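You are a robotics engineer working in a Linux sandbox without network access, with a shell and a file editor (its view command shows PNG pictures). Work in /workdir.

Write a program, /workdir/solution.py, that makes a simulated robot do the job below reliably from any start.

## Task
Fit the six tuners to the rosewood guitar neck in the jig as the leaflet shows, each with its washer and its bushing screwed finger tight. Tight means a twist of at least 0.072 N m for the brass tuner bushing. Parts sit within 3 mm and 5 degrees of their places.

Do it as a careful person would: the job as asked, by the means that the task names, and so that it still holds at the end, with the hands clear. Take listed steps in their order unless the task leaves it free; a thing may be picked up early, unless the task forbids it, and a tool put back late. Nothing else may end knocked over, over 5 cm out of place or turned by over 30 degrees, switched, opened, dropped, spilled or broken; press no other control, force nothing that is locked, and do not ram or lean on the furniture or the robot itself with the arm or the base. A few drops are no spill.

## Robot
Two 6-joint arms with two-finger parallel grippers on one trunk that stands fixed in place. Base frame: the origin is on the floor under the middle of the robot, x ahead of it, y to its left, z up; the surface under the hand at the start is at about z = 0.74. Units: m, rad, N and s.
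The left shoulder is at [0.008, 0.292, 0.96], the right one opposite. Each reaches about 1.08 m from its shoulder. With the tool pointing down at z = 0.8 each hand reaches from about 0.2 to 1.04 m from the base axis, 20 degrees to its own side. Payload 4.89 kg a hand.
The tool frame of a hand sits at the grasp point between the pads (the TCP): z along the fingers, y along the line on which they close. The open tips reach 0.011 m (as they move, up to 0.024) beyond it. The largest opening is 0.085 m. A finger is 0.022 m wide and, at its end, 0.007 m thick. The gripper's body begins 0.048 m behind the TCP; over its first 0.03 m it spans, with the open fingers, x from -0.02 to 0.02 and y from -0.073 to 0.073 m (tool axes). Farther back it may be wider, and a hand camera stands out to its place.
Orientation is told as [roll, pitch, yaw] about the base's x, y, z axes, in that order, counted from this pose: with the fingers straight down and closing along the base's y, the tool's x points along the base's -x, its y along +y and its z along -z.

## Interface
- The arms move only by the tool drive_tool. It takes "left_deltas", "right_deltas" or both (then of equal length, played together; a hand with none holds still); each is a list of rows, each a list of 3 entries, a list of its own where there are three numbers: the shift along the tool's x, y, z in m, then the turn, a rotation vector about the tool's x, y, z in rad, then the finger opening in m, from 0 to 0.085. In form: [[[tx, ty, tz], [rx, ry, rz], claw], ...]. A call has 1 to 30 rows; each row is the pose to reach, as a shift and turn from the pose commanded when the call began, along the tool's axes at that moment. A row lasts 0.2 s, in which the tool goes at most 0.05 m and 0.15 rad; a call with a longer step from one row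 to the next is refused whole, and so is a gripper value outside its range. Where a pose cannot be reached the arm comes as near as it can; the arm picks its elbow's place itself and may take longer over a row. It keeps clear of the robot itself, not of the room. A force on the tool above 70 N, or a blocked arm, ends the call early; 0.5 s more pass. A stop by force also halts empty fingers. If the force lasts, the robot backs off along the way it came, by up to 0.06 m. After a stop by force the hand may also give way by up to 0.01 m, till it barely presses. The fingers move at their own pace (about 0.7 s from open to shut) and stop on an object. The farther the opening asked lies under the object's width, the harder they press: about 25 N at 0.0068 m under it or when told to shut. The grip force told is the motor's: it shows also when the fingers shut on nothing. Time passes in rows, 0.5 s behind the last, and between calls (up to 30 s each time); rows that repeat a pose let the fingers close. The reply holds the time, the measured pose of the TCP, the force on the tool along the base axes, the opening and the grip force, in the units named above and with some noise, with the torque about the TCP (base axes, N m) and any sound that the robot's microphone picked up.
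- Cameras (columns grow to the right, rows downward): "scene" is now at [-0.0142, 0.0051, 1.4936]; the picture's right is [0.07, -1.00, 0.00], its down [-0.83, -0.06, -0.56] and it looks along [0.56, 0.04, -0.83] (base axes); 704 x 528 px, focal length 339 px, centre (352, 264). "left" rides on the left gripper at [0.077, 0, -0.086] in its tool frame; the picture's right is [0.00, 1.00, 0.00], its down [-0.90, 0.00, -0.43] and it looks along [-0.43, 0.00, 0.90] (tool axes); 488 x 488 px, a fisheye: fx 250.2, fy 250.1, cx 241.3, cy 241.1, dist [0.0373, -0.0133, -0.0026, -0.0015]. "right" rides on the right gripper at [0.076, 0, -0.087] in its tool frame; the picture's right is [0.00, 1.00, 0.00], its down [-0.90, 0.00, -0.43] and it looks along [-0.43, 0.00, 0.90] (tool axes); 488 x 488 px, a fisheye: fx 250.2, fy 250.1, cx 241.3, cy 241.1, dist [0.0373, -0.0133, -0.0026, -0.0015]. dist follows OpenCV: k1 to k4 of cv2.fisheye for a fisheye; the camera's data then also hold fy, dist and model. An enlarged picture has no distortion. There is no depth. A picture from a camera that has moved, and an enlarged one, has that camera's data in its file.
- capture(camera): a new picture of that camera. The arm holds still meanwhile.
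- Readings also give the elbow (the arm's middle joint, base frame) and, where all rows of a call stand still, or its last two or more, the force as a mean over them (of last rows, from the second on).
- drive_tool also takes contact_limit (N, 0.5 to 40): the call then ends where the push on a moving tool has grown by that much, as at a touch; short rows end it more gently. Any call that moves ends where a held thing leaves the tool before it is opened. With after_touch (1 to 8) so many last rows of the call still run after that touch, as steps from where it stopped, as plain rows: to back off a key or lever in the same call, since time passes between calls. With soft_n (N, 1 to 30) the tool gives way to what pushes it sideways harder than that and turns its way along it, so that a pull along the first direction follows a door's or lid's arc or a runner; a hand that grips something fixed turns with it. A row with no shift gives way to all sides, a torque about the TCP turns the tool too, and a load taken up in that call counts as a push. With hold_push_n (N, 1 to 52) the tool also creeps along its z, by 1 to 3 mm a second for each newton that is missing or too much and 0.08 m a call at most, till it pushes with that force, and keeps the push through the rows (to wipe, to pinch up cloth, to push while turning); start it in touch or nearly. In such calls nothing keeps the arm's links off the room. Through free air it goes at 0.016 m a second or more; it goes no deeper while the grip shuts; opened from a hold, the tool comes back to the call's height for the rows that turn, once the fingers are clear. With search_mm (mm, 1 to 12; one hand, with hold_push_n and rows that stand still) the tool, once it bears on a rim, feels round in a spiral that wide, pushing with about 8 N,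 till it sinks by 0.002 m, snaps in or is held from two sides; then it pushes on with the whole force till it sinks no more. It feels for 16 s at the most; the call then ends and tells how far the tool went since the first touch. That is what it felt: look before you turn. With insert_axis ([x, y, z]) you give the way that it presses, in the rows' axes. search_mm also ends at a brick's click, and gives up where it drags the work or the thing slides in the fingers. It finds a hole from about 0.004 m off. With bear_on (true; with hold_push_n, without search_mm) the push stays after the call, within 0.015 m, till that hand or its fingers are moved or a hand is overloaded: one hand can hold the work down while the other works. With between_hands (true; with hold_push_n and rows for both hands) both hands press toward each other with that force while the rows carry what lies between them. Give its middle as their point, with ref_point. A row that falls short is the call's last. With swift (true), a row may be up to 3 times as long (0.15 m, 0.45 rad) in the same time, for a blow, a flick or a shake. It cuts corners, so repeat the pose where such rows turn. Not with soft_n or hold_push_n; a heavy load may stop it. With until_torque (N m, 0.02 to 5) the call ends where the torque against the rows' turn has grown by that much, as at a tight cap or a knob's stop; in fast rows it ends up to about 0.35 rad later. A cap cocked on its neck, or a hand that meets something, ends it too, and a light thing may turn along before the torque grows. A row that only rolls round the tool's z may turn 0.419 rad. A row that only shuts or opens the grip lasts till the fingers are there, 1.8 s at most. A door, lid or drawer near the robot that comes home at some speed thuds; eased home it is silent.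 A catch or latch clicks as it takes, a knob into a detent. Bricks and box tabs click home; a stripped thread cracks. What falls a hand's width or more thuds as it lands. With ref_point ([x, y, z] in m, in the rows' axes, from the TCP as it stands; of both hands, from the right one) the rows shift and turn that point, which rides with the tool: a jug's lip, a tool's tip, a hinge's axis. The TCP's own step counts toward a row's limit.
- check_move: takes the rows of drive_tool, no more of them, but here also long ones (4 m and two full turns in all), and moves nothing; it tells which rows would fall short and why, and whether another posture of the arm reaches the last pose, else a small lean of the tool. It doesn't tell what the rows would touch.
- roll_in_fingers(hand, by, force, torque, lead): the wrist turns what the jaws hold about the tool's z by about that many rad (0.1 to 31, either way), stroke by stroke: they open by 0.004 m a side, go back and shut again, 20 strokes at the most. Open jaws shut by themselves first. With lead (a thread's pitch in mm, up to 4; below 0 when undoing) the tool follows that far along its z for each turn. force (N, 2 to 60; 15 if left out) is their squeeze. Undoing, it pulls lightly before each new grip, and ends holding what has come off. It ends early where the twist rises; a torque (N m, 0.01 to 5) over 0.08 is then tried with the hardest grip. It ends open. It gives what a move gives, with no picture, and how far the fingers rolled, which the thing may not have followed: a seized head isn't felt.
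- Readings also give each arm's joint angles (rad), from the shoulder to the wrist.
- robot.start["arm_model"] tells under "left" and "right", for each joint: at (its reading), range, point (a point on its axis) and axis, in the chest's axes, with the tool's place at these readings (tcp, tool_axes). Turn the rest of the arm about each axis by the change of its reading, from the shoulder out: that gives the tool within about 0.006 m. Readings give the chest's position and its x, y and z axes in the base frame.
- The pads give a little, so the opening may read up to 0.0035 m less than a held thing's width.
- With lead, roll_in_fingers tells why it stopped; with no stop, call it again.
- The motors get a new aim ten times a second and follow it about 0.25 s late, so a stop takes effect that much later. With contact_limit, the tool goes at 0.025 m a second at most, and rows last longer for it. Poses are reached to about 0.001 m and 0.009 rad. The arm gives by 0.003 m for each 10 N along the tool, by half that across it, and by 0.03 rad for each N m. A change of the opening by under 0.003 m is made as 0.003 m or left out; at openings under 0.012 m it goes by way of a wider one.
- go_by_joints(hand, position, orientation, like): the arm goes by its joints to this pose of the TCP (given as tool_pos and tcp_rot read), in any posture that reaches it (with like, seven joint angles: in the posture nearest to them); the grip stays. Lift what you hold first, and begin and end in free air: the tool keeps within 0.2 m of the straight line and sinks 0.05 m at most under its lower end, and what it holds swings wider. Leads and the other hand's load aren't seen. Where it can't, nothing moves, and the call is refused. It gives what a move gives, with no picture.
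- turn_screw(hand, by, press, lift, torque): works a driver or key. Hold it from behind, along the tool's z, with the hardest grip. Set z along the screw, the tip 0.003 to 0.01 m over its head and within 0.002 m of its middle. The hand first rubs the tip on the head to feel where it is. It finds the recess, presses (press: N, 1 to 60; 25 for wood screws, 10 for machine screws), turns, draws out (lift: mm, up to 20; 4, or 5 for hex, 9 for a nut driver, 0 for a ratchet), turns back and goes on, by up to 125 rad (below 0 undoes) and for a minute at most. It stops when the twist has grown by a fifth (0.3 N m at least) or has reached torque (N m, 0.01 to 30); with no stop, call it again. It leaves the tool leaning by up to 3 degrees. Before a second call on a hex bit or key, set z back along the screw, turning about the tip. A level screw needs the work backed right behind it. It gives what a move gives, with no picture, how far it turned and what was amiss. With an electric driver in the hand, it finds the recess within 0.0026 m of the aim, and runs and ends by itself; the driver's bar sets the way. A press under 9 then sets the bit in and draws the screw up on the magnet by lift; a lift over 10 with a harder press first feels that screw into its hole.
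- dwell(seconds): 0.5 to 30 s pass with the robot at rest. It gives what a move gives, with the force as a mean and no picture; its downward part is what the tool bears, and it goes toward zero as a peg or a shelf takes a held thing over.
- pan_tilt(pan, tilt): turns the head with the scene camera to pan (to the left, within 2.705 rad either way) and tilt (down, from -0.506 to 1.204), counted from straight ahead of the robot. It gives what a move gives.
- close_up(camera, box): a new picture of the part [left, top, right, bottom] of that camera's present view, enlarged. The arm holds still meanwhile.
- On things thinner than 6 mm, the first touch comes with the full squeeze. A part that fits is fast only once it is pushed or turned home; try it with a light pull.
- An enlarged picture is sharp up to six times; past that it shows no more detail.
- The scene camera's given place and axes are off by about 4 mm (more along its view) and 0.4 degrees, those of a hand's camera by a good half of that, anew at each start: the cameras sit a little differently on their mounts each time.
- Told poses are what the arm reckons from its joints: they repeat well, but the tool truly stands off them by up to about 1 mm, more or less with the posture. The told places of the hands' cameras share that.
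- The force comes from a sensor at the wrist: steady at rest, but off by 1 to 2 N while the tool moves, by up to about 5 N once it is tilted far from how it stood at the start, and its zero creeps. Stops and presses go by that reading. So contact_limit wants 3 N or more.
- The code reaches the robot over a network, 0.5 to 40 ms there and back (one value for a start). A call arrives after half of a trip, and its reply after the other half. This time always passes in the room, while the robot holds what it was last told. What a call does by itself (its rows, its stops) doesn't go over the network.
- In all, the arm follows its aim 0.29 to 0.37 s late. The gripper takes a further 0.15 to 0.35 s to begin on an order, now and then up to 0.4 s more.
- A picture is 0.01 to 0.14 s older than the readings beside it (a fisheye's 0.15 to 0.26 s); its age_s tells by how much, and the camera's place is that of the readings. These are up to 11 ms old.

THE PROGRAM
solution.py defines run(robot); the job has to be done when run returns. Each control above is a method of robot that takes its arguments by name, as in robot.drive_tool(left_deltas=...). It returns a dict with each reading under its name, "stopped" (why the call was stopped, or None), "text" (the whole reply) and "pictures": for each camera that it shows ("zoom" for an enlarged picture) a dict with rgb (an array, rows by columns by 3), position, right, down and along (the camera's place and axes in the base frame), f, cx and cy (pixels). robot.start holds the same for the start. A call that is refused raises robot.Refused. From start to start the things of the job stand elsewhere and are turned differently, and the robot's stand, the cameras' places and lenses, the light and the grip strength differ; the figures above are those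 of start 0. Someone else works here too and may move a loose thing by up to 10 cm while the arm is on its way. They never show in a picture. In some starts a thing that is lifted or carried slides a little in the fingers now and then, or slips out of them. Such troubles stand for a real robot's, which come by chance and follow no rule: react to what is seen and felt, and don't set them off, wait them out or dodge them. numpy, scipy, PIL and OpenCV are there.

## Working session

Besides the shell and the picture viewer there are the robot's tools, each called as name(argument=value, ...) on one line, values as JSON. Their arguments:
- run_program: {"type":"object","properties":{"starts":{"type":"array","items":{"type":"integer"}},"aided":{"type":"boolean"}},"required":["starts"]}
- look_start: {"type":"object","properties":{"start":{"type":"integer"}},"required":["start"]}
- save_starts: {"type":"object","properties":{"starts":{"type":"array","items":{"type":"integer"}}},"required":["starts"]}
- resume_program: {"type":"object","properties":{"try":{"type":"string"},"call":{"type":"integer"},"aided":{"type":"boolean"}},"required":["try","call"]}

Start 0 reads:
clock: 0.0
left_tool_pos: [0.5552, 0.074, 1.0805]
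left_tcp_rot: [0.0, 0.0, 0.0]
left_wrist_force: [0.0, 0.0, 0.0]
left_moment: [0.0, 0.0, 0.0]
left_width: 0.0851
left_finger_force: 0.1
left_joint angles: [0.386, 0.239, 0.0, 1.463, 1.7, 1.571, 0.386]
left_elbow: [0.1502, 0.376, 1.3729]
right_tool_pos: [0.6402, -0.3983, 0.9953]
right_tcp_rot: [0.0, 0.0, 0.002]
right_wrist_force: [0.0, 0.0, 0.0]
right_moment: [0.0, 0.0, 0.0]
right_width: 0.0851
right_finger_force: 0.0
right_joint angles: [-0.195, 0.232, 0.0, 1.695, 1.925, 1.571, -0.197]
right_elbow: [0.157, -0.432, 1.374]
chest position: [0.0, -0.0001, 0.96]
chest axes: [[1.0, 0.0, 0.0], [0.0, 1.0, 0.0], [0.0, 0.0, 1.0]]
head pan, tilt: [0.072, 0.974]
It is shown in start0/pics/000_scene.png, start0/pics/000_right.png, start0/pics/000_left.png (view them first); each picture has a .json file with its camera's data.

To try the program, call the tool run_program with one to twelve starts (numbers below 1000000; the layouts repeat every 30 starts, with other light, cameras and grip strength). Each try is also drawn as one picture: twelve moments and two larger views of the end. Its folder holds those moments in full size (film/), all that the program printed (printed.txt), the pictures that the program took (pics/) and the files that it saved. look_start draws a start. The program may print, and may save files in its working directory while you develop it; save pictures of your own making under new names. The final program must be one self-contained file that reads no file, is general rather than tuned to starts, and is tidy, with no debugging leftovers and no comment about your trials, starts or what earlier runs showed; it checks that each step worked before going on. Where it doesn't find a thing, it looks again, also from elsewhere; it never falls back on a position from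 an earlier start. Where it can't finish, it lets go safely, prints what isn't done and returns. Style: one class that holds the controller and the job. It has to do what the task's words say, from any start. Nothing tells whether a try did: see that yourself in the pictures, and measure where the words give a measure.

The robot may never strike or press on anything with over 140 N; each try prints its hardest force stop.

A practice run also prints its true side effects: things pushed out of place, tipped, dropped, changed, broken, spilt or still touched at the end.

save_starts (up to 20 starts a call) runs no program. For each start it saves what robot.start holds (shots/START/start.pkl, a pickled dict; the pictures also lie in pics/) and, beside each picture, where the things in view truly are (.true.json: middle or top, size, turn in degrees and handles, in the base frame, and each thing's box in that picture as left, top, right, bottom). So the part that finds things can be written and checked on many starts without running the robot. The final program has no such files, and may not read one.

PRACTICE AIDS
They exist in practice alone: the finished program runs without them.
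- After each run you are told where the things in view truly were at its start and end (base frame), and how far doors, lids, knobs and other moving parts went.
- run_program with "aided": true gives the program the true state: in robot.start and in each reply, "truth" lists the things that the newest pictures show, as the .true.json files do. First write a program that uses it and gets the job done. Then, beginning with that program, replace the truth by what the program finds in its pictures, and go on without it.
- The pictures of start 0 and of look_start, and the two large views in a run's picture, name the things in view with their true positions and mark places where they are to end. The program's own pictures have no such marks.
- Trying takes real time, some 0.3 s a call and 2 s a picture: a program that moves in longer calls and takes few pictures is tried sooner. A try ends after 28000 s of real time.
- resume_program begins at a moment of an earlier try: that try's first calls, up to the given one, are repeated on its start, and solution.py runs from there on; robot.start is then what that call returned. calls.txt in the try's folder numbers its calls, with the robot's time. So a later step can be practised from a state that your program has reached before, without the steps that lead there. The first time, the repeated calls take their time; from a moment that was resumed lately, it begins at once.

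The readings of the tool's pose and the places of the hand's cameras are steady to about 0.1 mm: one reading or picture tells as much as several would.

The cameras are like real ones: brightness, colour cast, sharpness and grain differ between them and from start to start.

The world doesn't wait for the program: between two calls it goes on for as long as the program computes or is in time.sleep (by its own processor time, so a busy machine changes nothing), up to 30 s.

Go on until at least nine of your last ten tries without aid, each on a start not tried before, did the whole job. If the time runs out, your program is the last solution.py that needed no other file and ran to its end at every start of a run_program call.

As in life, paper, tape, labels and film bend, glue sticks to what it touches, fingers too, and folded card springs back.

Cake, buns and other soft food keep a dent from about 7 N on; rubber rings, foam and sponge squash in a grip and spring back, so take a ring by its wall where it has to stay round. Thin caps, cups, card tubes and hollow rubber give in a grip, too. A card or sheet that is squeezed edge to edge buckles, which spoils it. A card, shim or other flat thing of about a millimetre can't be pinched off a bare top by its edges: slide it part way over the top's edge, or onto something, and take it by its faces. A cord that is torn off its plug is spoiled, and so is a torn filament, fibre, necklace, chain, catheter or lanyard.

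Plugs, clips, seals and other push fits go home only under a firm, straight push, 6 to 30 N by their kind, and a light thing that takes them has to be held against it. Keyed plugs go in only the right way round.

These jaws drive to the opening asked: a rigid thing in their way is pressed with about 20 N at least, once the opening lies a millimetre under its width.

```bash
cd /workdir; ls -laR . | head -50; cat start0/pics/*.json; nproc; free -g; python3 -V; pip list 2>/dev/null
```

```text
.:
total 16
drwxr-xr-x  4 agent agent 4096 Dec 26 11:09 .
drwxr-xr-x 22 root  root  4096 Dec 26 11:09 ..
drwxr-xr-x  2 agent agent 4096 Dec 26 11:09 pics
drwxr-xr-x  3 agent agent 4096 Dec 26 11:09 start0

./pics:
total 8
drwxr-xr-x 2 agent agent 4096 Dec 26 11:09 .
drwxr-xr-x 4 agent agent 4096 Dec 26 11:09 ..

./start0:
total 12
drwxr-xr-x 3 agent agent 4096 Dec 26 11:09 .
drwxr-xr-x 4 agent agent 4096 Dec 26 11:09 ..
drwxr-xr-x 2 agent agent 4096 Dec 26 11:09 pics

./start0/pics:
total 1108
drwxr-xr-x 2 agent agent   4096 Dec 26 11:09 .
drwxr-xr-x 3 agent agent   4096 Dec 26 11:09 ..
-rw-r--r-- 1 agent agent    270 Jan  1  1970 000_left.json
-rw-r--r-- 1 agent agent 325056 Jan  1  1970 000_left.png
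-rw-r--r-- 1 agent agent    274 Jan  1  1970 000_right.json
-rw-r--r-- 1 agent agent 318153 Jan  1  1970 000_right.png
-rw-r--r-- 1 agent agent    199 Jan  1  1970 000_scene.json
-rw-r--r-- 1 agent agent 464045 Jan  1  1970 000_scene.png
{"position": [0.4782, 0.0736, 1.1669], "right": [-0.0011, 1.0, -0.001], "down": [0.9028, 0.0014, 0.43], "along": [0.43, -0.0004, -0.9028], "f": 250.2, "cx": 241.3, "cy": 241.1, "fy": 250.1, "dist": [0.0373, -0.0133, -0.0026, -0.0015], "model": "fisheye", "age_s": 0.169}{"position": [0.5649, -0.3991, 1.083], "right": [-0.0038, 1.0, -0.0008], "down": [0.9033, 0.0037, 0.4289], "along": [0.4289, 0.0009, -0.9033], "f": 250.2, "cx": 241.3, "cy": 241.1, "fy": 250.1, "dist": [0.0373, -0.0133, -0.0026, -0.0015], "model": "fisheye", "age_s": 0.205}{"position": [-0.0142, 0.0051, 1.4936], "right": [0.0714, -0.9974, 0.0], "down": [-0.8251, -0.0591, -0.5619], "along": [0.5605, 0.0401, -0.8272], "f": 339.3, "cx": 352.0, "cy": 264.0, "age_s": 0.092}2
               total        used        free      shared  buff/cache   available
Mem:               3           0           3           0           0           3
Swap:              0           0           0
Python 3.13.15
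```

View /workdir/start0/pics/000_scene.png

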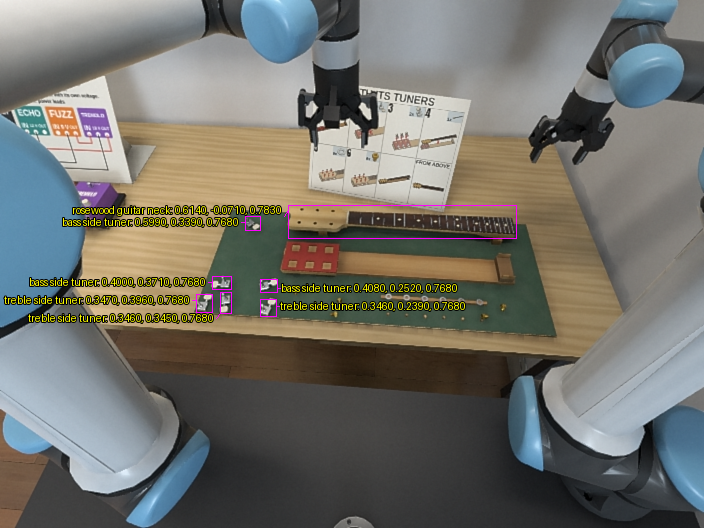

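View /workdir/start0/pics/000_right.png

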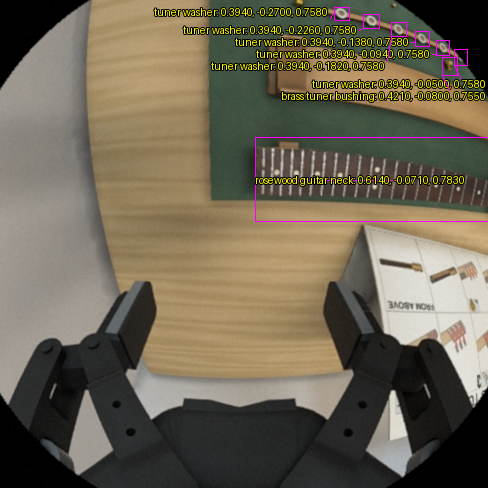

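View /workdir/start0/pics/000_left.png

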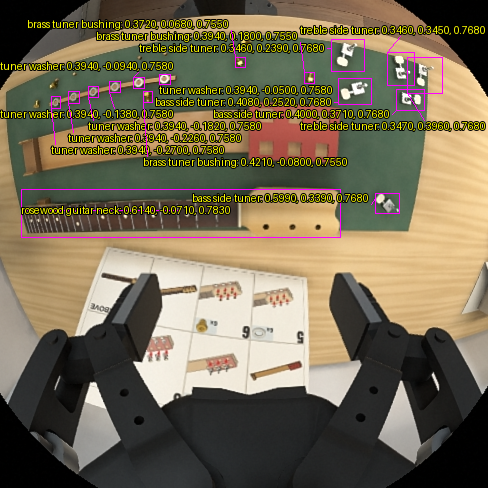

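save_starts(starts=[0,1,2,3,4,5,6,7,8,9,10,11,12,13,14,15,16,17,18,19])

```text
shots/0: start.pkl, pics/000_scene.true.json, pics/000_right.true.json, pics/000_left.true.json
shots/1: start.pkl, pics/000_scene.true.json, pics/000_right.true.json, pics/000_left.true.json
shots/2: start.pkl, pics/000_scene.true.json, pics/000_right.true.json, pics/000_left.true.json
shots/3: start.pkl, pics/000_scene.true.json, pics/000_right.true.json, pics/000_left.true.json
shots/4: start.pkl, pics/000_scene.true.json, pics/000_right.true.json, pics/000_left.true.json
shots/5: start.pkl, pics/000_scene.true.json, pics/000_right.true.json, pics/000_left.true.json
shots/6: start.pkl, pics/000_scene.true.json, pics/000_right.true.json, pics/000_left.true.json
shots/7: start.pkl, pics/000_scene.true.json, pics/000_right.true.json, pics/000_left.true.json
shots/8: start.pkl, pics/000_scene.true.json, pics/000_right.true.json, pics/000_left.true.json
shots/9: start.pkl, pics/000_scene.true.json, pics/000_right.true.json, pics/000_left.true.json
shots/10: start.pkl, pics/000_scene.true.json, pics/000_right.true.json, pics/000_left.true.json
shots/11: start.pkl, pics/000_scene.true.json, pics/000_right.true.json, pics/000_left.true.json
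shots/12: start.pkl, pics/000_scene.true.json, pics/000_right.true.json, pics/000_left.true.json
shots/13: start.pkl, pics/000_scene.true.json, pics/000_right.true.json, pics/000_left.true.json
shots/14: start.pkl, pics/000_scene.true.json, pics/000_right.true.json, pics/000_left.true.json
shots/15: start.pkl, pics/000_scene.true.json, pics/000_right.true.json, pics/000_left.true.json
shots/16: start.pkl, pics/000_scene.true.json, pics/000_right.true.json, pics/000_left.true.json
shots/17: start.pkl, pics/000_scene.true.json, pics/000_right.true.json, pics/000_left.true.json
shots/18: start.pkl, pics/000_scene.true.json, pics/000_right.true.json, pics/000_left.true.json
shots/19: start.pkl, pics/000_scene.true.json, pics/000_right.true.json, pics/000_left.true.json
```

```bash
cd /workdir; python3 -c "
import numpy, scipy, cv2, PIL; print(numpy.__version__, scipy.__version__, cv2.__version__, PIL.__version__)"; ls -R shots | head -30; cat shots/0/pics/*.true.json
```

```text
2.3.5 1.16.1 4.12.0 12.3.0
shots:
0
1
10
11
12
13
14
15
16
17
18
19
2
3
4
5
6
7
8
9

shots/0:
pics
start.pkl

shots/0/pics:
000_left.json
000_left.png
000_left.true.json
{"time_s": 0.0, "things": [{"name": "rosewood guitar neck", "centre": [0.614, -0.071, 0.783], "size": [0.618, 0.079, 0.028], "yaw": -90.0, "tilt": 0, "foot_top_z": [0.769, 0.796], "box": [21, 189, 340, 237]}, {"name": "bass side tuner", "centre": [0.599, 0.339, 0.768], "size": [0.023, 0.043, 0.038], "yaw": -39.0, "tilt": 0, "foot_top_z": [0.749, 0.787], "box": [375, 193, 399, 213]}, {"name": "tuner washer", "centre": [0.394, -0.05, 0.758], "size": [0.014, 0.014, 0.002], "yaw": -90.0, "tilt": 0, "foot_top_z": [0.757, 0.758], "box": [159, 74, 170, 84]}, {"name": "bass side tuner", "centre": [0.4, 0.371, 0.768], "size": [0.023, 0.043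, 0.038], "yaw": -179.0, "tilt": 0, "foot_top_z": [0.749, 0.787], "box": [396, 89, 424, 110]}, {"name": "tuner washer", "centre": [0.394, -0.094, 0.758], "size": [0.014, 0.014, 0.002], "yaw": -90.0, "tilt": 0, "foot_top_z": [0.757, 0.758], "box": [133, 77, 144, 88]}, {"name": "bass side tuner", "centre": [0.408, 0.252, 0.768], "size": [0.023, 0.043, 0.038], "yaw": 21.0, "tilt": 0, "foot_top_z": [0.749, 0.787], "box": [338, 78, 371, 104]}, {"name": "tuner washer", "centre": [0.394, -0.138, 0.758], "size": [0.014, 0.014, 0.002], "yaw": -90.0, "tilt": 0, "foot_top_z": [0.757, 0.758], "box": [109, 81, 120, 92]}, {"name": "treble side tuner", "centre": [0.346, 0.239, 0.768], "size": [0.023, 0.043, 0.038], "yaw": -103.0, "tilt": 0, "foot_top_z": [0.749, 0.787], "box": [331, 39, 364, 71]}, {"name": "tuner washer", "centre": [0.394, -0.182, 0.758], "size": [0.014, 0.014, 0.002], "yaw": -90.0, "tilt": 0, "foot_top_z": [0.757, 0.758], "box": [88, 86, 98, 97]}, {"name": "treble side tuner", "centre": [0.346, 0.345, 0.768], "size": [0.023, 0.043, 0.038], "yaw": 105.0, "tilt": 0, "foot_top_z": [0.749, 0.787], "box": [387, 52, 414, 85]}, {"name": "tuner washer", "centre": [0.394, -0.226, 0.758], "size": [0.014, 0.014, 0.002], "yaw": -90.0, "tilt": 0, "foot_top_z": [0.757, 0.758], "box": [68, 91, 79, 103]}, {"name": "treble side tuner", "centre": [0.347, 0.396, 0.768], "size": [0.023, 0.043, 0.038], "yaw": -92.0, "tilt": 0, "foot_top_z": [0.749, 0.787], "box": [407, 57, 442, 93]}, {"name": "tuner washer", "centre": [0.394, -0.27, 0.758], "size": [0.014, 0.014, 0.002], "yaw": -90.0, "tilt": 0, "foot_top_z": [0.757, 0.758], "box": [51, 96, 60, 108]}, {"name": "brass tuner bushing", "centre": [0.394, 0.18, 0.755], "size": [0.012, 0.014, 0.014], "yaw": 171.0, "tilt": 90, "foot_top_z": [0.749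, 0.761], "box": [304, 72, 314, 83]}, {"name": "brass tuner bushing", "centre": [0.421, -0.08, 0.755], "size": [0.012, 0.014, 0.014], "yaw": 1.0, "tilt": 90, "foot_top_z": [0.749, 0.761], "box": [143, 91, 152, 102]}, {"name": "brass tuner bushing", "centre": [0.372, 0.068, 0.755], "size": [0.012, 0.014, 0.014], "yaw": -153.0, "tilt": 90, "foot_top_z": [0.749, 0.761], "box": [235, 57, 245, 67]}]}{"time_s": 0.0, "things": [{"name": "rosewood guitar neck", "centre": [0.614, -0.071, 0.783], "size": [0.618, 0.079, 0.028], "yaw": -90.0, "tilt": 0, "foot_top_z": [0.769, 0.796], "box": [255, 137, 529, 221]}, {"name": "bass side tuner", "centre": [0.599, 0.339, 0.768], "size": [0.023, 0.043, 0.038], "yaw": -39.0, "tilt": 0, "foot_top_z": [0.749, 0.787]}, {"name": "tuner washer", "centre": [0.394, -0.05, 0.758], "size": [0.014, 0.014, 0.002], "yaw": -90.0, "tilt": 0, "foot_top_z": [0.757, 0.758], "box": [454, 49, 467, 65]}, {"name": "bass side tuner", "centre": [0.4, 0.371, 0.768], "size": [0.023, 0.043, 0.038], "yaw": -179.0, "tilt": 0, "foot_top_z": [0.749, 0.787]}, {"name": "tuner washer", "centre": [0.394, -0.094, 0.758], "size": [0.014, 0.014, 0.002], "yaw": -90.0, "tilt": 0, "foot_top_z": [0.757, 0.758], "box": [436, 40, 449, 55]}, {"name": "bass side tuner", "centre": [0.408, 0.252, 0.768], "size": [0.023, 0.043, 0.038], "yaw": 21.0, "tilt": 0, "foot_top_z": [0.749, 0.787]}, {"name": "tuner washer", "centre": [0.394, -0.138, 0.758], "size": [0.014, 0.014, 0.002], "yaw": -90.0, "tilt": 0, "foot_top_z": [0.757, 0.758], "box": [415, 31, 429, 46]}, {"name": "treble side tuner", "centre": [0.346, 0.239, 0.768], "size": [0.023, 0.043, 0.038], "yaw": -103.0, "tilt": 0, "foot_top_z": [0.749, 0.787]}, {"name": "tuner washer", "centre": [0.394, -0.182, 0.758], "size": [0.014, 0.014,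 0.002], "yaw": -90.0, "tilt": 0, "foot_top_z": [0.757, 0.758], "box": [391, 22, 406, 36]}, {"name": "treble side tuner", "centre": [0.346, 0.345, 0.768], "size": [0.023, 0.043, 0.038], "yaw": 105.0, "tilt": 0, "foot_top_z": [0.749, 0.787]}, {"name": "tuner washer", "centre": [0.394, -0.226, 0.758], "size": [0.014, 0.014, 0.002], "yaw": -90.0, "tilt": 0, "foot_top_z": [0.757, 0.758], "box": [363, 14, 379, 28]}, {"name": "treble side tuner", "centre": [0.347, 0.396, 0.768], "size": [0.023, 0.043, 0.038], "yaw": -92.0, "tilt": 0, "foot_top_z": [0.749, 0.787]}, {"name": "tuner washer", "centre": [0.394, -0.27, 0.758], "size": [0.014, 0.014, 0.002], "yaw": -90.0, "tilt": 0, "foot_top_z": [0.757, 0.758], "box": [334, 7, 349, 20]}, {"name": "brass tuner bushing", "centre": [0.394, 0.18, 0.755], "size": [0.012, 0.014, 0.014], "yaw": 171.0, "tilt": 90, "foot_top_z": [0.749, 0.761]}, {"name": "brass tuner bushing", "centre": [0.421, -0.08, 0.755], "size": [0.012, 0.014, 0.014], "yaw": 1.0, "tilt": 90, "foot_top_z": [0.749, 0.761], "box": [442, 57, 457, 75]}, {"name": "brass tuner bushing", "centre": [0.372, 0.068, 0.755], "size": [0.012, 0.014, 0.014], "yaw": -153.0, "tilt": 90, "foot_top_z": [0.749, 0.761]}]}{"time_s": 0.0, "things": [{"name": "rosewood guitar neck", "centre": [0.614, -0.071, 0.783], "size": [0.618, 0.079, 0.028], "yaw": -90.0, "tilt": 0, "foot_top_z": [0.769, 0.796], "box": [288, 205, 516, 238]}, {"name": "bass side tuner", "centre": [0.599, 0.339, 0.768], "size": [0.023, 0.043, 0.038], "yaw": -39.0, "tilt": 0, "foot_top_z": [0.749, 0.787], "box": [245, 216, 260, 230]}, {"name": "tuner washer", "centre": [0.394, -0.05, 0.758], "size": [0.014, 0.014, 0.002], "yaw": -90.0, "tilt": 0, "foot_top_z": [0.757, 0.758]}, {"name": "bass side tuner", "centre": [0.4, 0.371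, 0.768], "size": [0.023, 0.043, 0.038], "yaw": -179.0, "tilt": 0, "foot_top_z": [0.749, 0.787], "box": [212, 276, 231, 289]}, {"name": "tuner washer", "centre": [0.394, -0.094, 0.758], "size": [0.014, 0.014, 0.002], "yaw": -90.0, "tilt": 0, "foot_top_z": [0.757, 0.758]}, {"name": "bass side tuner", "centre": [0.408, 0.252, 0.768], "size": [0.023, 0.043, 0.038], "yaw": 21.0, "tilt": 0, "foot_top_z": [0.749, 0.787], "box": [260, 279, 277, 292]}, {"name": "tuner washer", "centre": [0.394, -0.138, 0.758], "size": [0.014, 0.014, 0.002], "yaw": -90.0, "tilt": 0, "foot_top_z": [0.757, 0.758]}, {"name": "treble side tuner", "centre": [0.346, 0.239, 0.768], "size": [0.023, 0.043, 0.038], "yaw": -103.0, "tilt": 0, "foot_top_z": [0.749, 0.787], "box": [260, 299, 276, 316]}, {"name": "tuner washer", "centre": [0.394, -0.182, 0.758], "size": [0.014, 0.014, 0.002], "yaw": -90.0, "tilt": 0, "foot_top_z": [0.757, 0.758]}, {"name": "treble side tuner", "centre": [0.346, 0.345, 0.768], "size": [0.023, 0.043, 0.038], "yaw": 105.0, "tilt": 0, "foot_top_z": [0.749, 0.787], "box": [220, 292, 231, 313]}, {"name": "tuner washer", "centre": [0.394, -0.226, 0.758], "size": [0.014, 0.014, 0.002], "yaw": -90.0, "tilt": 0, "foot_top_z": [0.757, 0.758]}, {"name": "treble side tuner", "centre": [0.347, 0.396, 0.768], "size": [0.023, 0.043, 0.038], "yaw": -92.0, "tilt": 0, "foot_top_z": [0.749, 0.787], "box": [196, 294, 212, 312]}, {"name": "tuner washer", "centre": [0.394, -0.27, 0.758], "size": [0.014, 0.014, 0.002], "yaw": -90.0, "tilt": 0, "foot_top_z": [0.757, 0.758]}, {"name": "brass tuner bushing", "centre": [0.394, 0.18, 0.755], "size": [0.012, 0.014, 0.014], "yaw": 171.0, "tilt": 90, "foot_top_z": [0.749, 0.761]}, {"name": "brass tuner bushing", "centre": [0.421, -0.08, 0.755], "size": [0.012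, 0.014, 0.014], "yaw": 1.0, "tilt": 90, "foot_top_z": [0.749, 0.761]}, {"name": "brass tuner bushing", "centre": [0.372, 0.068, 0.755], "size": [0.012, 0.014, 0.014], "yaw": -153.0, "tilt": 90, "foot_top_z": [0.749, 0.761]}]}
```

save_starts(starts=[20,21,22,23,24,25,26,27,28,29])

```text
shots/20: start.pkl, pics/000_scene.true.json, pics/000_right.true.json, pics/000_left.true.json
shots/21: start.pkl, pics/000_scene.true.json, pics/000_right.true.json, pics/000_left.true.json
shots/22: start.pkl, pics/000_scene.true.json, pics/000_right.true.json, pics/000_left.true.json
shots/23: start.pkl, pics/000_scene.true.json, pics/000_right.true.json, pics/000_left.true.json
shots/24: start.pkl, pics/000_scene.true.json, pics/000_right.true.json, pics/000_left.true.json
shots/25: start.pkl, pics/000_scene.true.json, pics/000_right.true.json, pics/000_left.true.json
shots/26: start.pkl, pics/000_scene.true.json, pics/000_right.true.json, pics/000_left.true.json
shots/27: start.pkl, pics/000_scene.true.json, pics/000_right.true.json, pics/000_left.true.json
shots/28: start.pkl, pics/000_scene.true.json, pics/000_right.true.json, pics/000_left.true.json
shots/29: start.pkl, pics/000_scene.true.json, pics/000_right.true.json, pics/000_left.true.json
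```

```bash
cd /workdir; cat > summ.py <<'E'
import json,pickle,numpy as np
for s in range(30):
    try: t=json.load(open(f'shots/{s}/pics/000_scene.true.json'))['things']
    except Exception as e: continue
    st=pickle.load(open(f'shots/{s}/start.pkl','rb'))
    print('==',s, st['left_tool_pos'],st['right_tool_pos'],st['chest position'] if 'chest position' in st else '')
    for x in t:
        print('   ',x['name'],x['centre'],x['size'],x['yaw'],x['tilt'],x['foot_top_z'], [k for k in x if k not in('name','centre','size','yaw','tilt','foot_top_z','box')])
E
python3 summ.py | head -150; python3 -c "
import pickle
st=pickle.load(open('/workdir/shots/0/start.pkl','rb'))
for k,v in st.items():
    if k!='pictures': print(k,':',v)
"
```

```text
== 0 [0.5552, 0.074, 1.0805] [0.6402, -0.3983, 0.9953] [0.0, -0.0001, 0.96]
    rosewood guitar neck [0.614, -0.071, 0.783] [0.618, 0.079, 0.028] -90.0 0 [0.769, 0.796] []
    bass side tuner [0.599, 0.339, 0.768] [0.023, 0.043, 0.038] -39.0 0 [0.749, 0.787] []
    tuner washer [0.394, -0.05, 0.758] [0.014, 0.014, 0.002] -90.0 0 [0.757, 0.758] []
    bass side tuner [0.4, 0.371, 0.768] [0.023, 0.043, 0.038] -179.0 0 [0.749, 0.787] []
    tuner washer [0.394, -0.094, 0.758] [0.014, 0.014, 0.002] -90.0 0 [0.757, 0.758] []
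    bass side tuner [0.408, 0.252, 0.768] [0.023, 0.043, 0.038] 21.0 0 [0.749, 0.787] []
    tuner washer [0.394, -0.138, 0.758] [0.014, 0.014, 0.002] -90.0 0 [0.757, 0.758] []
    treble side tuner [0.346, 0.239, 0.768] [0.023, 0.043, 0.038] -103.0 0 [0.749, 0.787] []
    tuner washer [0.394, -0.182, 0.758] [0.014, 0.014, 0.002] -90.0 0 [0.757, 0.758] []
    treble side tuner [0.346, 0.345, 0.768] [0.023, 0.043, 0.038] 105.0 0 [0.749, 0.787] []
    tuner washer [0.394, -0.226, 0.758] [0.014, 0.014, 0.002] -90.0 0 [0.757, 0.758] []
    treble side tuner [0.347, 0.396, 0.768] [0.023, 0.043, 0.038] -92.0 0 [0.749, 0.787] []
    tuner washer [0.394, -0.27, 0.758] [0.014, 0.014, 0.002] -90.0 0 [0.757, 0.758] []
    brass tuner bushing [0.394, 0.18, 0.755] [0.012, 0.014, 0.014] 171.0 90 [0.749, 0.761] []
    brass tuner bushing [0.421, -0.08, 0.755] [0.012, 0.014, 0.014] 1.0 90 [0.749, 0.761] []
    brass tuner bushing [0.372, 0.068, 0.755] [0.012, 0.014, 0.014] -153.0 90 [0.749, 0.761] []
== 1 [0.4736, -0.0229, 1.101] [0.5092, -0.3893, 0.9991] [-0.0001, 0.0, 0.9601]
    rosewood guitar neck [0.514, -0.071, 0.783] [0.618, 0.079, 0.028] -90.0 0 [0.769, 0.796] []
    bass side tuner [0.418, 0.326, 0.768] [0.023, 0.043, 0.038] 113.0 0 [0.749, 0.787] []
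    tuner washer [0.294, -0.05, 0.758] [0.014, 0.014, 0.002] -90.0 0 [0.757, 0.758] []
    bass side tuner [0.357, 0.279, 0.768] [0.023, 0.043, 0.038] 32.0 0 [0.749, 0.787] []
    tuner washer [0.294, -0.094, 0.758] [0.014, 0.014, 0.002] -90.0 0 [0.757, 0.758] []
    bass side tuner [0.281, 0.263, 0.768] [0.023, 0.043, 0.038] -88.0 0 [0.749, 0.787] []
    tuner washer [0.294, -0.138, 0.758] [0.014, 0.014, 0.002] -90.0 0 [0.757, 0.758] []
    treble side tuner [0.233, 0.393, 0.768] [0.023, 0.043, 0.038] 92.0 0 [0.749, 0.787] []
    tuner washer [0.294, -0.182, 0.758] [0.014, 0.014, 0.002] -90.0 0 [0.757, 0.758] []
    treble side tuner [0.252, 0.343, 0.768] [0.023, 0.043, 0.038] 70.0 0 [0.749, 0.787] []
    tuner washer [0.294, -0.226, 0.758] [0.014, 0.014, 0.002] -90.0 0 [0.757, 0.758] []
    treble side tuner [0.493, 0.375, 0.768] [0.023, 0.043, 0.038] -178.0 0 [0.749, 0.787] []
    tuner washer [0.294, -0.27, 0.758] [0.014, 0.014, 0.002] -90.0 0 [0.757, 0.758] []
    brass tuner bushing [0.251, 0.123, 0.755] [0.012, 0.014, 0.014] -130.0 90 [0.749, 0.761] []
    brass tuner bushing [0.274, 0.16, 0.755] [0.012, 0.014, 0.014] -83.0 90 [0.749, 0.761] []
    brass tuner bushing [0.258, 0.084, 0.755] [0.012, 0.014, 0.014] -80.0 90 [0.749, 0.761] []
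== 2 [0.6787, 0.2515, 1.0354] [0.6174, -0.2516, 1.0766] [-0.0001, 0.0, 0.9599]
    rosewood guitar neck [0.814, -0.021, 0.783] [0.618, 0.079, 0.028] -90.0 0 [0.769, 0.796] []
    bass side tuner [0.533, 0.289, 0.768] [0.023, 0.043, 0.038] 145.0 0 [0.749, 0.787] []
    tuner washer [0.594, 0.0, 0.758] [0.014, 0.014, 0.002] -90.0 0 [0.757, 0.758] []
    bass side tuner [0.545, 0.434, 0.768] [0.023, 0.043, 0.038] -46.0 0 [0.749, 0.787] []
    tuner washer [0.594, -0.044, 0.758] [0.014, 0.014, 0.002] -90.0 0 [0.757, 0.758] []
    bass side tuner [0.609, 0.319, 0.768] [0.023, 0.043, 0.038] 29.0 0 [0.749, 0.787] []
    tuner washer [0.594, -0.088, 0.758] [0.014, 0.014, 0.002] -90.0 0 [0.757, 0.758] []
    treble side tuner [0.674, 0.443, 0.768] [0.023, 0.043, 0.038] 81.0 0 [0.749, 0.787] []
    tuner washer [0.594, -0.132, 0.758] [0.014, 0.014, 0.002] -90.0 0 [0.757, 0.758] []
    treble side tuner [0.83, 0.33, 0.768] [0.023, 0.043, 0.038] 37.0 0 [0.749, 0.787] []
    tuner washer [0.594, -0.176, 0.758] [0.014, 0.014, 0.002] -90.0 0 [0.757, 0.758] []
    treble side tuner [0.828, 0.429, 0.768] [0.023, 0.043, 0.038] -158.0 0 [0.749, 0.787] []
    tuner washer [0.594, -0.22, 0.758] [0.014, 0.014, 0.002] -90.0 0 [0.757, 0.758] []
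    brass tuner bushing [0.611, 0.266, 0.755] [0.012, 0.014, 0.014] -32.0 90 [0.749, 0.761] []
    brass tuner bushing [0.522, 0.137, 0.755] [0.012, 0.014, 0.014] -157.0 90 [0.749, 0.761] []
    brass tuner bushing [0.53, 0.048, 0.755] [0.012, 0.014, 0.014] -9.0 90 [0.749, 0.761] []
== 3 [0.5544, 0.0823, 1.0541] [0.4837, -0.3698, 0.9934] [-0.0, 0.0001, 0.9602]
    rosewood guitar neck [0.564, -0.021, 0.783] [0.618, 0.079, 0.028] -90.0 0 [0.769, 0.796] []
    bass side tuner [0.352, 0.414, 0.768] [0.023, 0.043, 0.038] -166.0 0 [0.749, 0.787] []
    tuner washer [0.344, 0.0, 0.758] [0.014, 0.014, 0.002] -90.0 0 [0.757, 0.758] []
    bass side tuner [0.575, 0.328, 0.768] [0.023, 0.043, 0.038] 110.0 0 [0.749, 0.787] []
    tuner washer [0.344, -0.044, 0.758] [0.014, 0.014, 0.002] -90.0 0 [0.757, 0.758] []
    bass side tuner [0.285, 0.373, 0.768] [0.023, 0.043, 0.038] -25.0 0 [0.749, 0.787] []
    tuner washer [0.344, -0.088, 0.758] [0.014, 0.014, 0.002] -90.0 0 [0.757, 0.758] []
    treble side tuner [0.497, 0.389, 0.768] [0.023, 0.043, 0.038] -140.0 0 [0.749, 0.787] []
    tuner washer [0.344, -0.132, 0.758] [0.014, 0.014, 0.002] -90.0 0 [0.757, 0.758] []
    treble side tuner [0.343, 0.309, 0.768] [0.023, 0.043, 0.038] 140.0 0 [0.749, 0.787] []
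    tuner washer [0.344, -0.176, 0.758] [0.014, 0.014, 0.002] -90.0 0 [0.757, 0.758] []
    treble side tuner [0.412, 0.341, 0.768] [0.023, 0.043, 0.038] -164.0 0 [0.749, 0.787] []
    tuner washer [0.344, -0.22, 0.758] [0.014, 0.014, 0.002] -90.0 0 [0.757, 0.758] []
    brass tuner bushing [0.281, -0.092, 0.755] [0.012, 0.014, 0.014] 125.0 90 [0.749, 0.761] []
    brass tuner bushing [0.292, 0.196, 0.755] [0.012, 0.014, 0.014] 119.0 90 [0.749, 0.761] []
    brass tuner bushing [0.297, 0.073, 0.755] [0.012, 0.014, 0.014] 42.0 90 [0.749, 0.761] []
== 4 [0.5603, 0.0227, 1.0265] [0.4125, -0.3798, 1.0769] [-0.0, 0.0001, 0.9601]
    rosewood guitar neck [0.514, -0.071, 0.783] [0.618, 0.079, 0.028] -90.0 0 [0.769, 0.796] []
    bass side tuner [0.525, 0.294, 0.768] [0.023, 0.043, 0.038] -8.0 0 [0.749, 0.787] []
    tuner washer [0.294, -0.05, 0.758] [0.014, 0.014, 0.002] -90.0 0 [0.757, 0.758] []
    bass side tuner [0.387, 0.394, 0.768] [0.023, 0.043, 0.038] 177.0 0 [0.749, 0.787] []
    tuner washer [0.294, -0.094, 0.758] [0.014, 0.014, 0.002] -90.0 0 [0.757, 0.758] []
    bass side tuner [0.289, 0.253, 0.768] [0.023, 0.043, 0.038] 160.0 0 [0.749, 0.787] []
    tuner washer [0.294, -0.138, 0.758] [0.014, 0.014, 0.002] -90.0 0 [0.757, 0.758] []
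    treble side tuner [0.435, 0.386, 0.768] [0.023, 0.043, 0.038] -90.0 0 [0.749, 0.787] []
    tuner washer [0.294, -0.182, 0.758] [0.014, 0.014, 0.002] -90.0 0 [0.757, 0.758] []
    treble side tuner [0.421, 0.31, 0.768] [0.023, 0.043, 0.038] -23.0 0 [0.749, 0.787] []
    tuner washer [0.294, -0.226, 0.758] [0.014, 0.014, 0.002] -90.0 0 [0.757, 0.758] []
    treble side tuner [0.237, 0.373, 0.768] [0.023, 0.043, 0.038] 106.0 0 [0.749, 0.787] []
    tuner washer [0.294, -0.27, 0.758] [0.014, 0.014, 0.002] -90.0 0 [0.757, 0.758] []
    brass tuner bushing [0.206, -0.185, 0.747] [0.012, 0.014, 0.014] 172.0 180 [0.74, 0.754] []
    brass tuner bushing [0.235, -0.016, 0.755] [0.012, 0.014, 0.014] -97.0 90 [0.749, 0.761] []
    brass tuner bushing [0.254, 0.025, 0.755] [0.012, 0.014, 0.014] 26.0 90 [0.749, 0.761] []
== 5 [0.5374, 0.1613, 1.0333] [0.6764, -0.3514, 0.9993] [-0.0002, -0.0001, 0.9601]
    rosewood guitar neck [0.514, -0.021, 0.783] [0.618, 0.079, 0.028] -90.0 0 [0.769, 0.796] []
    bass side tuner [0.374, 0.404, 0.768] [0.023, 0.043, 0.038] 157.0 0 [0.749, 0.787] []
    tuner washer [0.294, 0.0, 0.758] [0.014, 0.014, 0.002] -90.0 0 [0.757, 0.758] []
    bass side tuner [0.28, 0.318, 0.768] [0.023, 0.043, 0.038] 173.0 0 [0.749, 0.787] []
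    tuner washer [0.294, -0.044, 0.758] [0.014, 0.014, 0.002] -90.0 0 [0.757, 0.758] []
    bass side tuner [0.33, 0.453, 0.768] [0.023, 0.043, 0.038] 178.0 0 [0.749, 0.787] []
    tuner washer [0.294, -0.088, 0.758] [0.014, 0.014, 0.002] -90.0 0 [0.757, 0.758] []
    treble side tuner [0.391, 0.352, 0.768] [0.023, 0.043, 0.038] 103.0 0 [0.749, 0.787] []
    tuner washer [0.294, -0.132, 0.758] [0.014, 0.014, 0.002] -90.0 0 [0.757, 0.758] []
    treble side tuner [0.457, 0.332, 0.768] [0.023, 0.043, 0.038] 148.0 0 [0.749, 0.787] []
    tuner washer [0.294, -0.176, 0.758] [0.014, 0.014, 0.002] -90.0 0 [0.757, 0.758] []
    treble side tuner [0.509, 0.409, 0.768] [0.023, 0.043, 0.038] 97.0 0 [0.749, 0.787] []
    tuner washer [0.294, -0.22, 0.758] [0.014, 0.014, 0.002] -90.0 0 [0.757, 0.758] []
    brass tuner bushing [0.232, 0.092, 0.755] [0.012, 0.014, 0.014] 38.0 90 [0.749, 0.761] []
    brass tuner bushing [0.262, 0.247, 0.755] [0.012, 0.014, 0.014] -54.0 90 [0.749, 0.761] []
    brass tuner bushing [0.29, 0.08, 0.755] [0.012, 0.014, 0.014] 99.0 90 [0.749, 0.761] []
== 6 [0.6437, 0.2031, 1.0224] [0.6788, -0.3539, 1.0479] [-0.0, 0.0002, 0.9598]
    rosewood guitar neck [0.714, -0.021, 0.783] [0.618, 0.079, 0.028] -90.0 0 [0.769, 0.796] []
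    bass side tuner [0.571, 0.381, 0.768] [0.023, 0.043, 0.038] -41.0 0 [0.749, 0.787] []
    tuner washer [0.494, 0.0, 0.758] [0.014, 0.014, 0.002] -90.0 0 [0.757, 0.758] []
    bass side tuner [0.693, 0.343, 0.768] [0.023, 0.043, 0.038] -41.0 0 [0.749, 0.787] []
    tuner washer [0.494, -0.044, 0.758] [0.014, 0.014, 0.002] -90.0 0 [0.757, 0.758] []
    bass side tuner [0.453, 0.41, 0.768] [0.023, 0.043, 0.038] 135.0 0 [0.749, 0.787] []
    tuner washer [0.494, -0.088, 0.758] [0.014, 0.014, 0.002] -90.0 0 [0.757, 0.758] []
    treble side tuner [0.634, 0.437, 0.768] [0.023, 0.043, 0.038] -90.0 0 [0.749, 0.787] []
    tuner washer [0.494, -0.132, 0.758] [0.014, 0.014, 0.002] -90.0 0 [0.757, 0.758] []
    treble side tuner [0.457, 0.316, 0.768] [0.023, 0.043, 0.038] -38.0 0 [0.749, 0.787] []
    tuner washer [0.494, -0.176, 0.758] [0.014, 0.014, 0.002] -90.0 0 [0.757, 0.758] []
    treble side tuner [0.705, 0.445, 0.768] [0.023, 0.043, 0.038] -72.0 0 [0.749, 0.787] []
    tuner washer [0.494, -0.22, 0.758] [0.014, 0.014, 0.002] -90.0 0 [0.757, 0.758] []
    brass tuner bushing [0.459, 0.265, 0.755] [0.012, 0.014, 0.014] 178.0 90 [0.749, 0.761] []
    brass tuner bushing [0.429, -0.007, 0.755] [0.012, 0.014, 0.014] -12.0 90 [0.749, 0.761] []
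    brass tuner bushing [0.427, 0.047, 0.755] [0.012, 0.014, 0.014] 73.0 90 [0.749, 0.761] []
== 7 [0.6021, 0.086, 0.9964] [0.5921, -0.3719, 1.0376] [-0.0001, -0.0, 0.9601]
    rosewood guitar neck [0.614, -0.021, 0.783] [0.618, 0.079, 0.028] -90.0 0 [0.769, 0.796] []
    bass side tuner [0.363, 0.391, 0.768] [0.023, 0.043, 0.038] -161.0 0 [0.749, 0.787] []
    tuner washer [0.394, 0.0, 0.758] [0.014, 0.014, 0.002] -90.0 0 [0.757, 0.758] []
    bass side tuner [0.351, 0.304, 0.768] [0.023, 0.043, 0.038] -40.0 0 [0.749, 0.787] []
    tuner washer [0.394, -0.044, 0.758] [0.014, 0.014, 0.002] -90.0 0 [0.757, 0.758] []
    bass side tuner [0.485, 0.376, 0.768] [0.023, 0.043, 0.038] 9.0 0 [0.749, 0.787] []
    tuner washer [0.394, -0.088, 0.758] [0.014, 0.014, 0.002] -90.0 0 [0.757, 0.758] []
    treble side tuner [0.434, 0.347, 0.768] [0.023, 0.043, 0.038] 45.0 0 [0.749, 0.787] []
    tuner washer [0.394, -0.132, 0.758] [0.014, 0.014, 0.002] -90.0 0 [0.757, 0.758] []
    treble side tuner [0.6, 0.327, 0.768] [0.023, 0.043, 0.038] -33.0 0 [0.749, 0.787] []
    tuner washer [0.394, -0.176, 0.758] [0.014, 0.014, 0.002] -90.0 0 [0.757, 0.758] []
    treble side tuner [0.445, 0.439, 0.768] [0.023, 0.043, 0.038] 50.0 0 [0.749, 0.787] []
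    tuner washer [0.394, -0.22, 0.758] [0.014, 0.014, 0.002] -90.0 0 [0.757, 0.758] []
    brass tuner bushing [0.335, 0.168, 0.755] [0.012, 0.014, 0.014] 107.0 90 [0.749, 0.761] []
    brass tuner bushing [0.387, 0.226, 0.755] [0.012, 0.014, 0.014] -16.0 90 [0.749, 0.761] []
    brass tuner bushing [0.336, 0.05, 0.755] [0.012, 0.014, 0.014] 119.0 90 [0.749, 0.761] []
== 8 [0.5502, 0.1068, 1.0958] [0.572, -0.4153, 1.0959] [-0.0001, -0.0001, 0.9601]
    rosewood guitar neck [0.514, -0.021, 0.783] [0.618, 0.079, 0.028] -90.0 0 [0.769, 0.796] []
    bass side tuner [0.413, 0.319, 0.768] [0.023, 0.043, 0.038] 160.0 0 [0.749, 0.787] []
    tuner washer [0.294, 0.0, 0.758] [0.014, 0.014, 0.002] -90.0 0 [0.757, 0.758] []
    bass side tuner [0.441, 0.377, 0.768] [0.023, 0.043, 0.038] 66.0 0 [0.749, 0.787] []
    tuner washer [0.294, -0.044, 0.758] [0.014, 0.014, 0.002] -90.0 0 [0.757, 0.758] []
    bass side tuner [0.243, 0.368, 0.768] [0.023, 0.043, 0.038] -156.0 0 [0.749, 0.787] []
    tuner washer [0.294, -0.088, 0.758] [0.014, 0.014, 0.002] -90.0 0 [0.757, 0.758] []
    treble side tuner [0.28, 0.297, 0.768] [0.023, 0.043, 0.038] -159.0 0 [0.749, 0.787] []
    tuner washer [0.294, -0.132, 0.758] [0.014, 0.014, 0.002] -90.0 0 [0.757, 0.758] []
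    treble side tuner [0.518, 0.352, 0.768] [0.023, 0.043, 0.038] 33.0 0 [0.749, 0.787] []
    tuner washer [0.294, -0.176, 0.758] [0.014, 0.014, 0.002] -90.0 0 [0.757, 0.758] []
    treble side tuner [0.327, 0.389, 0.768] [0.023, 0.043, 0.038] 178.0 0 [0.749, 0.787] []
    tuner washer [0.294, -0.22, 0.758] [0.014, 0.014, 0.002] -90.0 0 [0.757, 0.758] []
stopped : None
text : clock: 0.0
left_tool_pos: [0.5552, 0.074, 1.0805]
left_tcp_rot: [0.0, 0.0, 0.0]
left_wrist_force: [0.0, 0.0, 0.0]
left_moment: [0.0, 0.0, 0.0]
left_width: 0.0851
left_finger_force: 0.1
left_joint angles: [0.386, 0.239, 0.0, 1.463, 1.7, 1.571, 0.386]
left_elbow: [0.1502, 0.376, 1.3729]
right_tool_pos: [0.6402, -0.3983, 0.9953]
right_tcp_rot: [0.0, 0.0, 0.002]
right_wrist_force: [0.0, 0.0, 0.0]
right_moment: [0.0, 0.0, 0.0]
right_width: 0.0851
right_finger_force: 0.0
right_joint angles: [-0.195, 0.232, 0.0, 1.695, 1.925, 1.571, -0.197]
right_elbow: [0.157, -0.432, 1.374]
chest position: [0.0, -0.0001, 0.96]
chest axes: [[1.0, 0.0, 0.0], [0.0, 1.0, 0.0], [0.0, 0.0, 1.0]]
head pan, tilt: [0.072, 0.974]
clock : 0.0
left_tool_pos : [0.5552, 0.074, 1.0805]
left_tcp_rot : [0.0, 0.0, 0.0]
left_wrist_force : [0.0, 0.0, 0.0]
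left_moment : [0.0, 0.0, 0.0]
left_width : 0.0851
left_finger_force : 0.1
left_joint angles : [0.386, 0.239, 0.0, 1.463, 1.7, 1.571, 0.386]
left_elbow : [0.1502, 0.376, 1.3729]
right_tool_pos : [0.6402, -0.3983, 0.9953]
right_tcp_rot : [0.0, 0.0, 0.002]
right_wrist_force : [0.0, 0.0, 0.0]
right_moment : [0.0, 0.0, 0.0]
right_width : 0.0851
right_finger_force : 0.0
right_joint angles : [-0.195, 0.232, 0.0, 1.695, 1.925, 1.571, -0.197]
right_elbow : [0.157, -0.432, 1.374]
chest position : [0.0, -0.0001, 0.96]
chest axes : [[1.0, 0.0, 0.0], [0.0, 1.0, 0.0], [0.0, 0.0, 1.0]]
head pan, tilt : [0.072, 0.974]
arm_model : {'left': {'at': [0.38589, 0.23841, 0.0, 1.46189, 1.70065, 1.57062, 0.38554], 'range': [[-2.96706, 2.96706], [-1.65806, 1.95477], [0.0, 0.0], [0.03491, 2.86234], [-1.15192, 4.76475], [-2.96706, 2.96706], [-3.05433, 3.05433]], 'point': [[0.06, 0.42, 0.0], [0.0081, 0.2921, 0.0], [0.0081, 0.2921, 0.0], [0.1503, 0.3757, 0.413], [0.5105, 0.2295, 0.3624], [0.4627, 0.1118, 0.3624], [0.5554, 0.0741, 0.2624]], 'axis': [[0.0, 0.0, -1.0], [0.3763, 0.9265, 0.0], [0.0, 0.0, 0.0], [0.3763, 0.9265, 0.0], [-0.3763, -0.9265, 0.0], [0.9265, -0.3763, 0.0004], [-0.0003, 0.0004, 1.0]], 'slides': [False, False, False, False, False, False, False], 'tcp': [0.5554, 0.0741, 0.1204], 'tool_axes': [[-1.0, 0.0002, -0.0003], [0.0002, 1.0, -0.0004], [0.0003, -0.0004, -1.0]]}, 'right': {'at': [-0.1953, 0.23195, 0.0, 1.69419, 1.92562, 1.57149, -0.19792], 'range': [[-2.96706, 2.96706], [-1.65806, 1.95477], [0.0, 0.0], [0.03491, 2.86234], [-1.15192, 4.76475], [-2.96706, 2.96706], [-3.05433, 3.05433]], 'point': [[0.06, -0.42, 0.0], [0.0868, -0.2846, 0.0], [0.0868, -0.2846, 0.0], [0.1572, -0.4321, 0.4136], [0.5177, -0.5034, 0.2772], [0.5424, -0.3789, 0.2772], [0.6404, -0.3983, 0.1771]], 'axis': [[0.0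, 0.0, 1.0], [0.1941, 0.981, 0.0], [0.0, 0.0, 0.0], [0.1941, 0.981, 0.0], [-0.1941, -0.981, 0.0], [-0.981, 0.1941, 0.0006], [-0.0007, -0.0005, -1.0]], 'slides': [False, False, False, False, False, False, False], 'tcp': [0.6403, -0.3984, 0.0351], 'tool_axes': [[-1.0, -0.0026, 0.0007], [-0.0026, 1.0, -0.0005], [-0.0007, -0.0005, -1.0]]}}Traceback (most recent call last):
  File "/workdir/summ.py", line 8, in <module>
    print('   ',x['name'],x['centre'],x['size'],x['yaw'],x['tilt'],x['foot_top_z'], [k for k in x if k not in('name','centre','size','yaw','tilt','foot_top_z','box')])
    ~~~~~^^^^^^^^^^^^^^^^^^^^^^^^^^^^^^^^^^^^^^^^^^^^^^^^^^^^^^^^^^^^^^^^^^^^^^^^^^^^^^^^^^^^^^^^^^^^^^^^^^^^^^^^^^^^^^^^^^^^^^^^^^^^^^^^^^^^^^^^^^^^^^^^^^^^^^^^^^^^^^
BrokenPipeError: [Errno 32] Broken pipe
```

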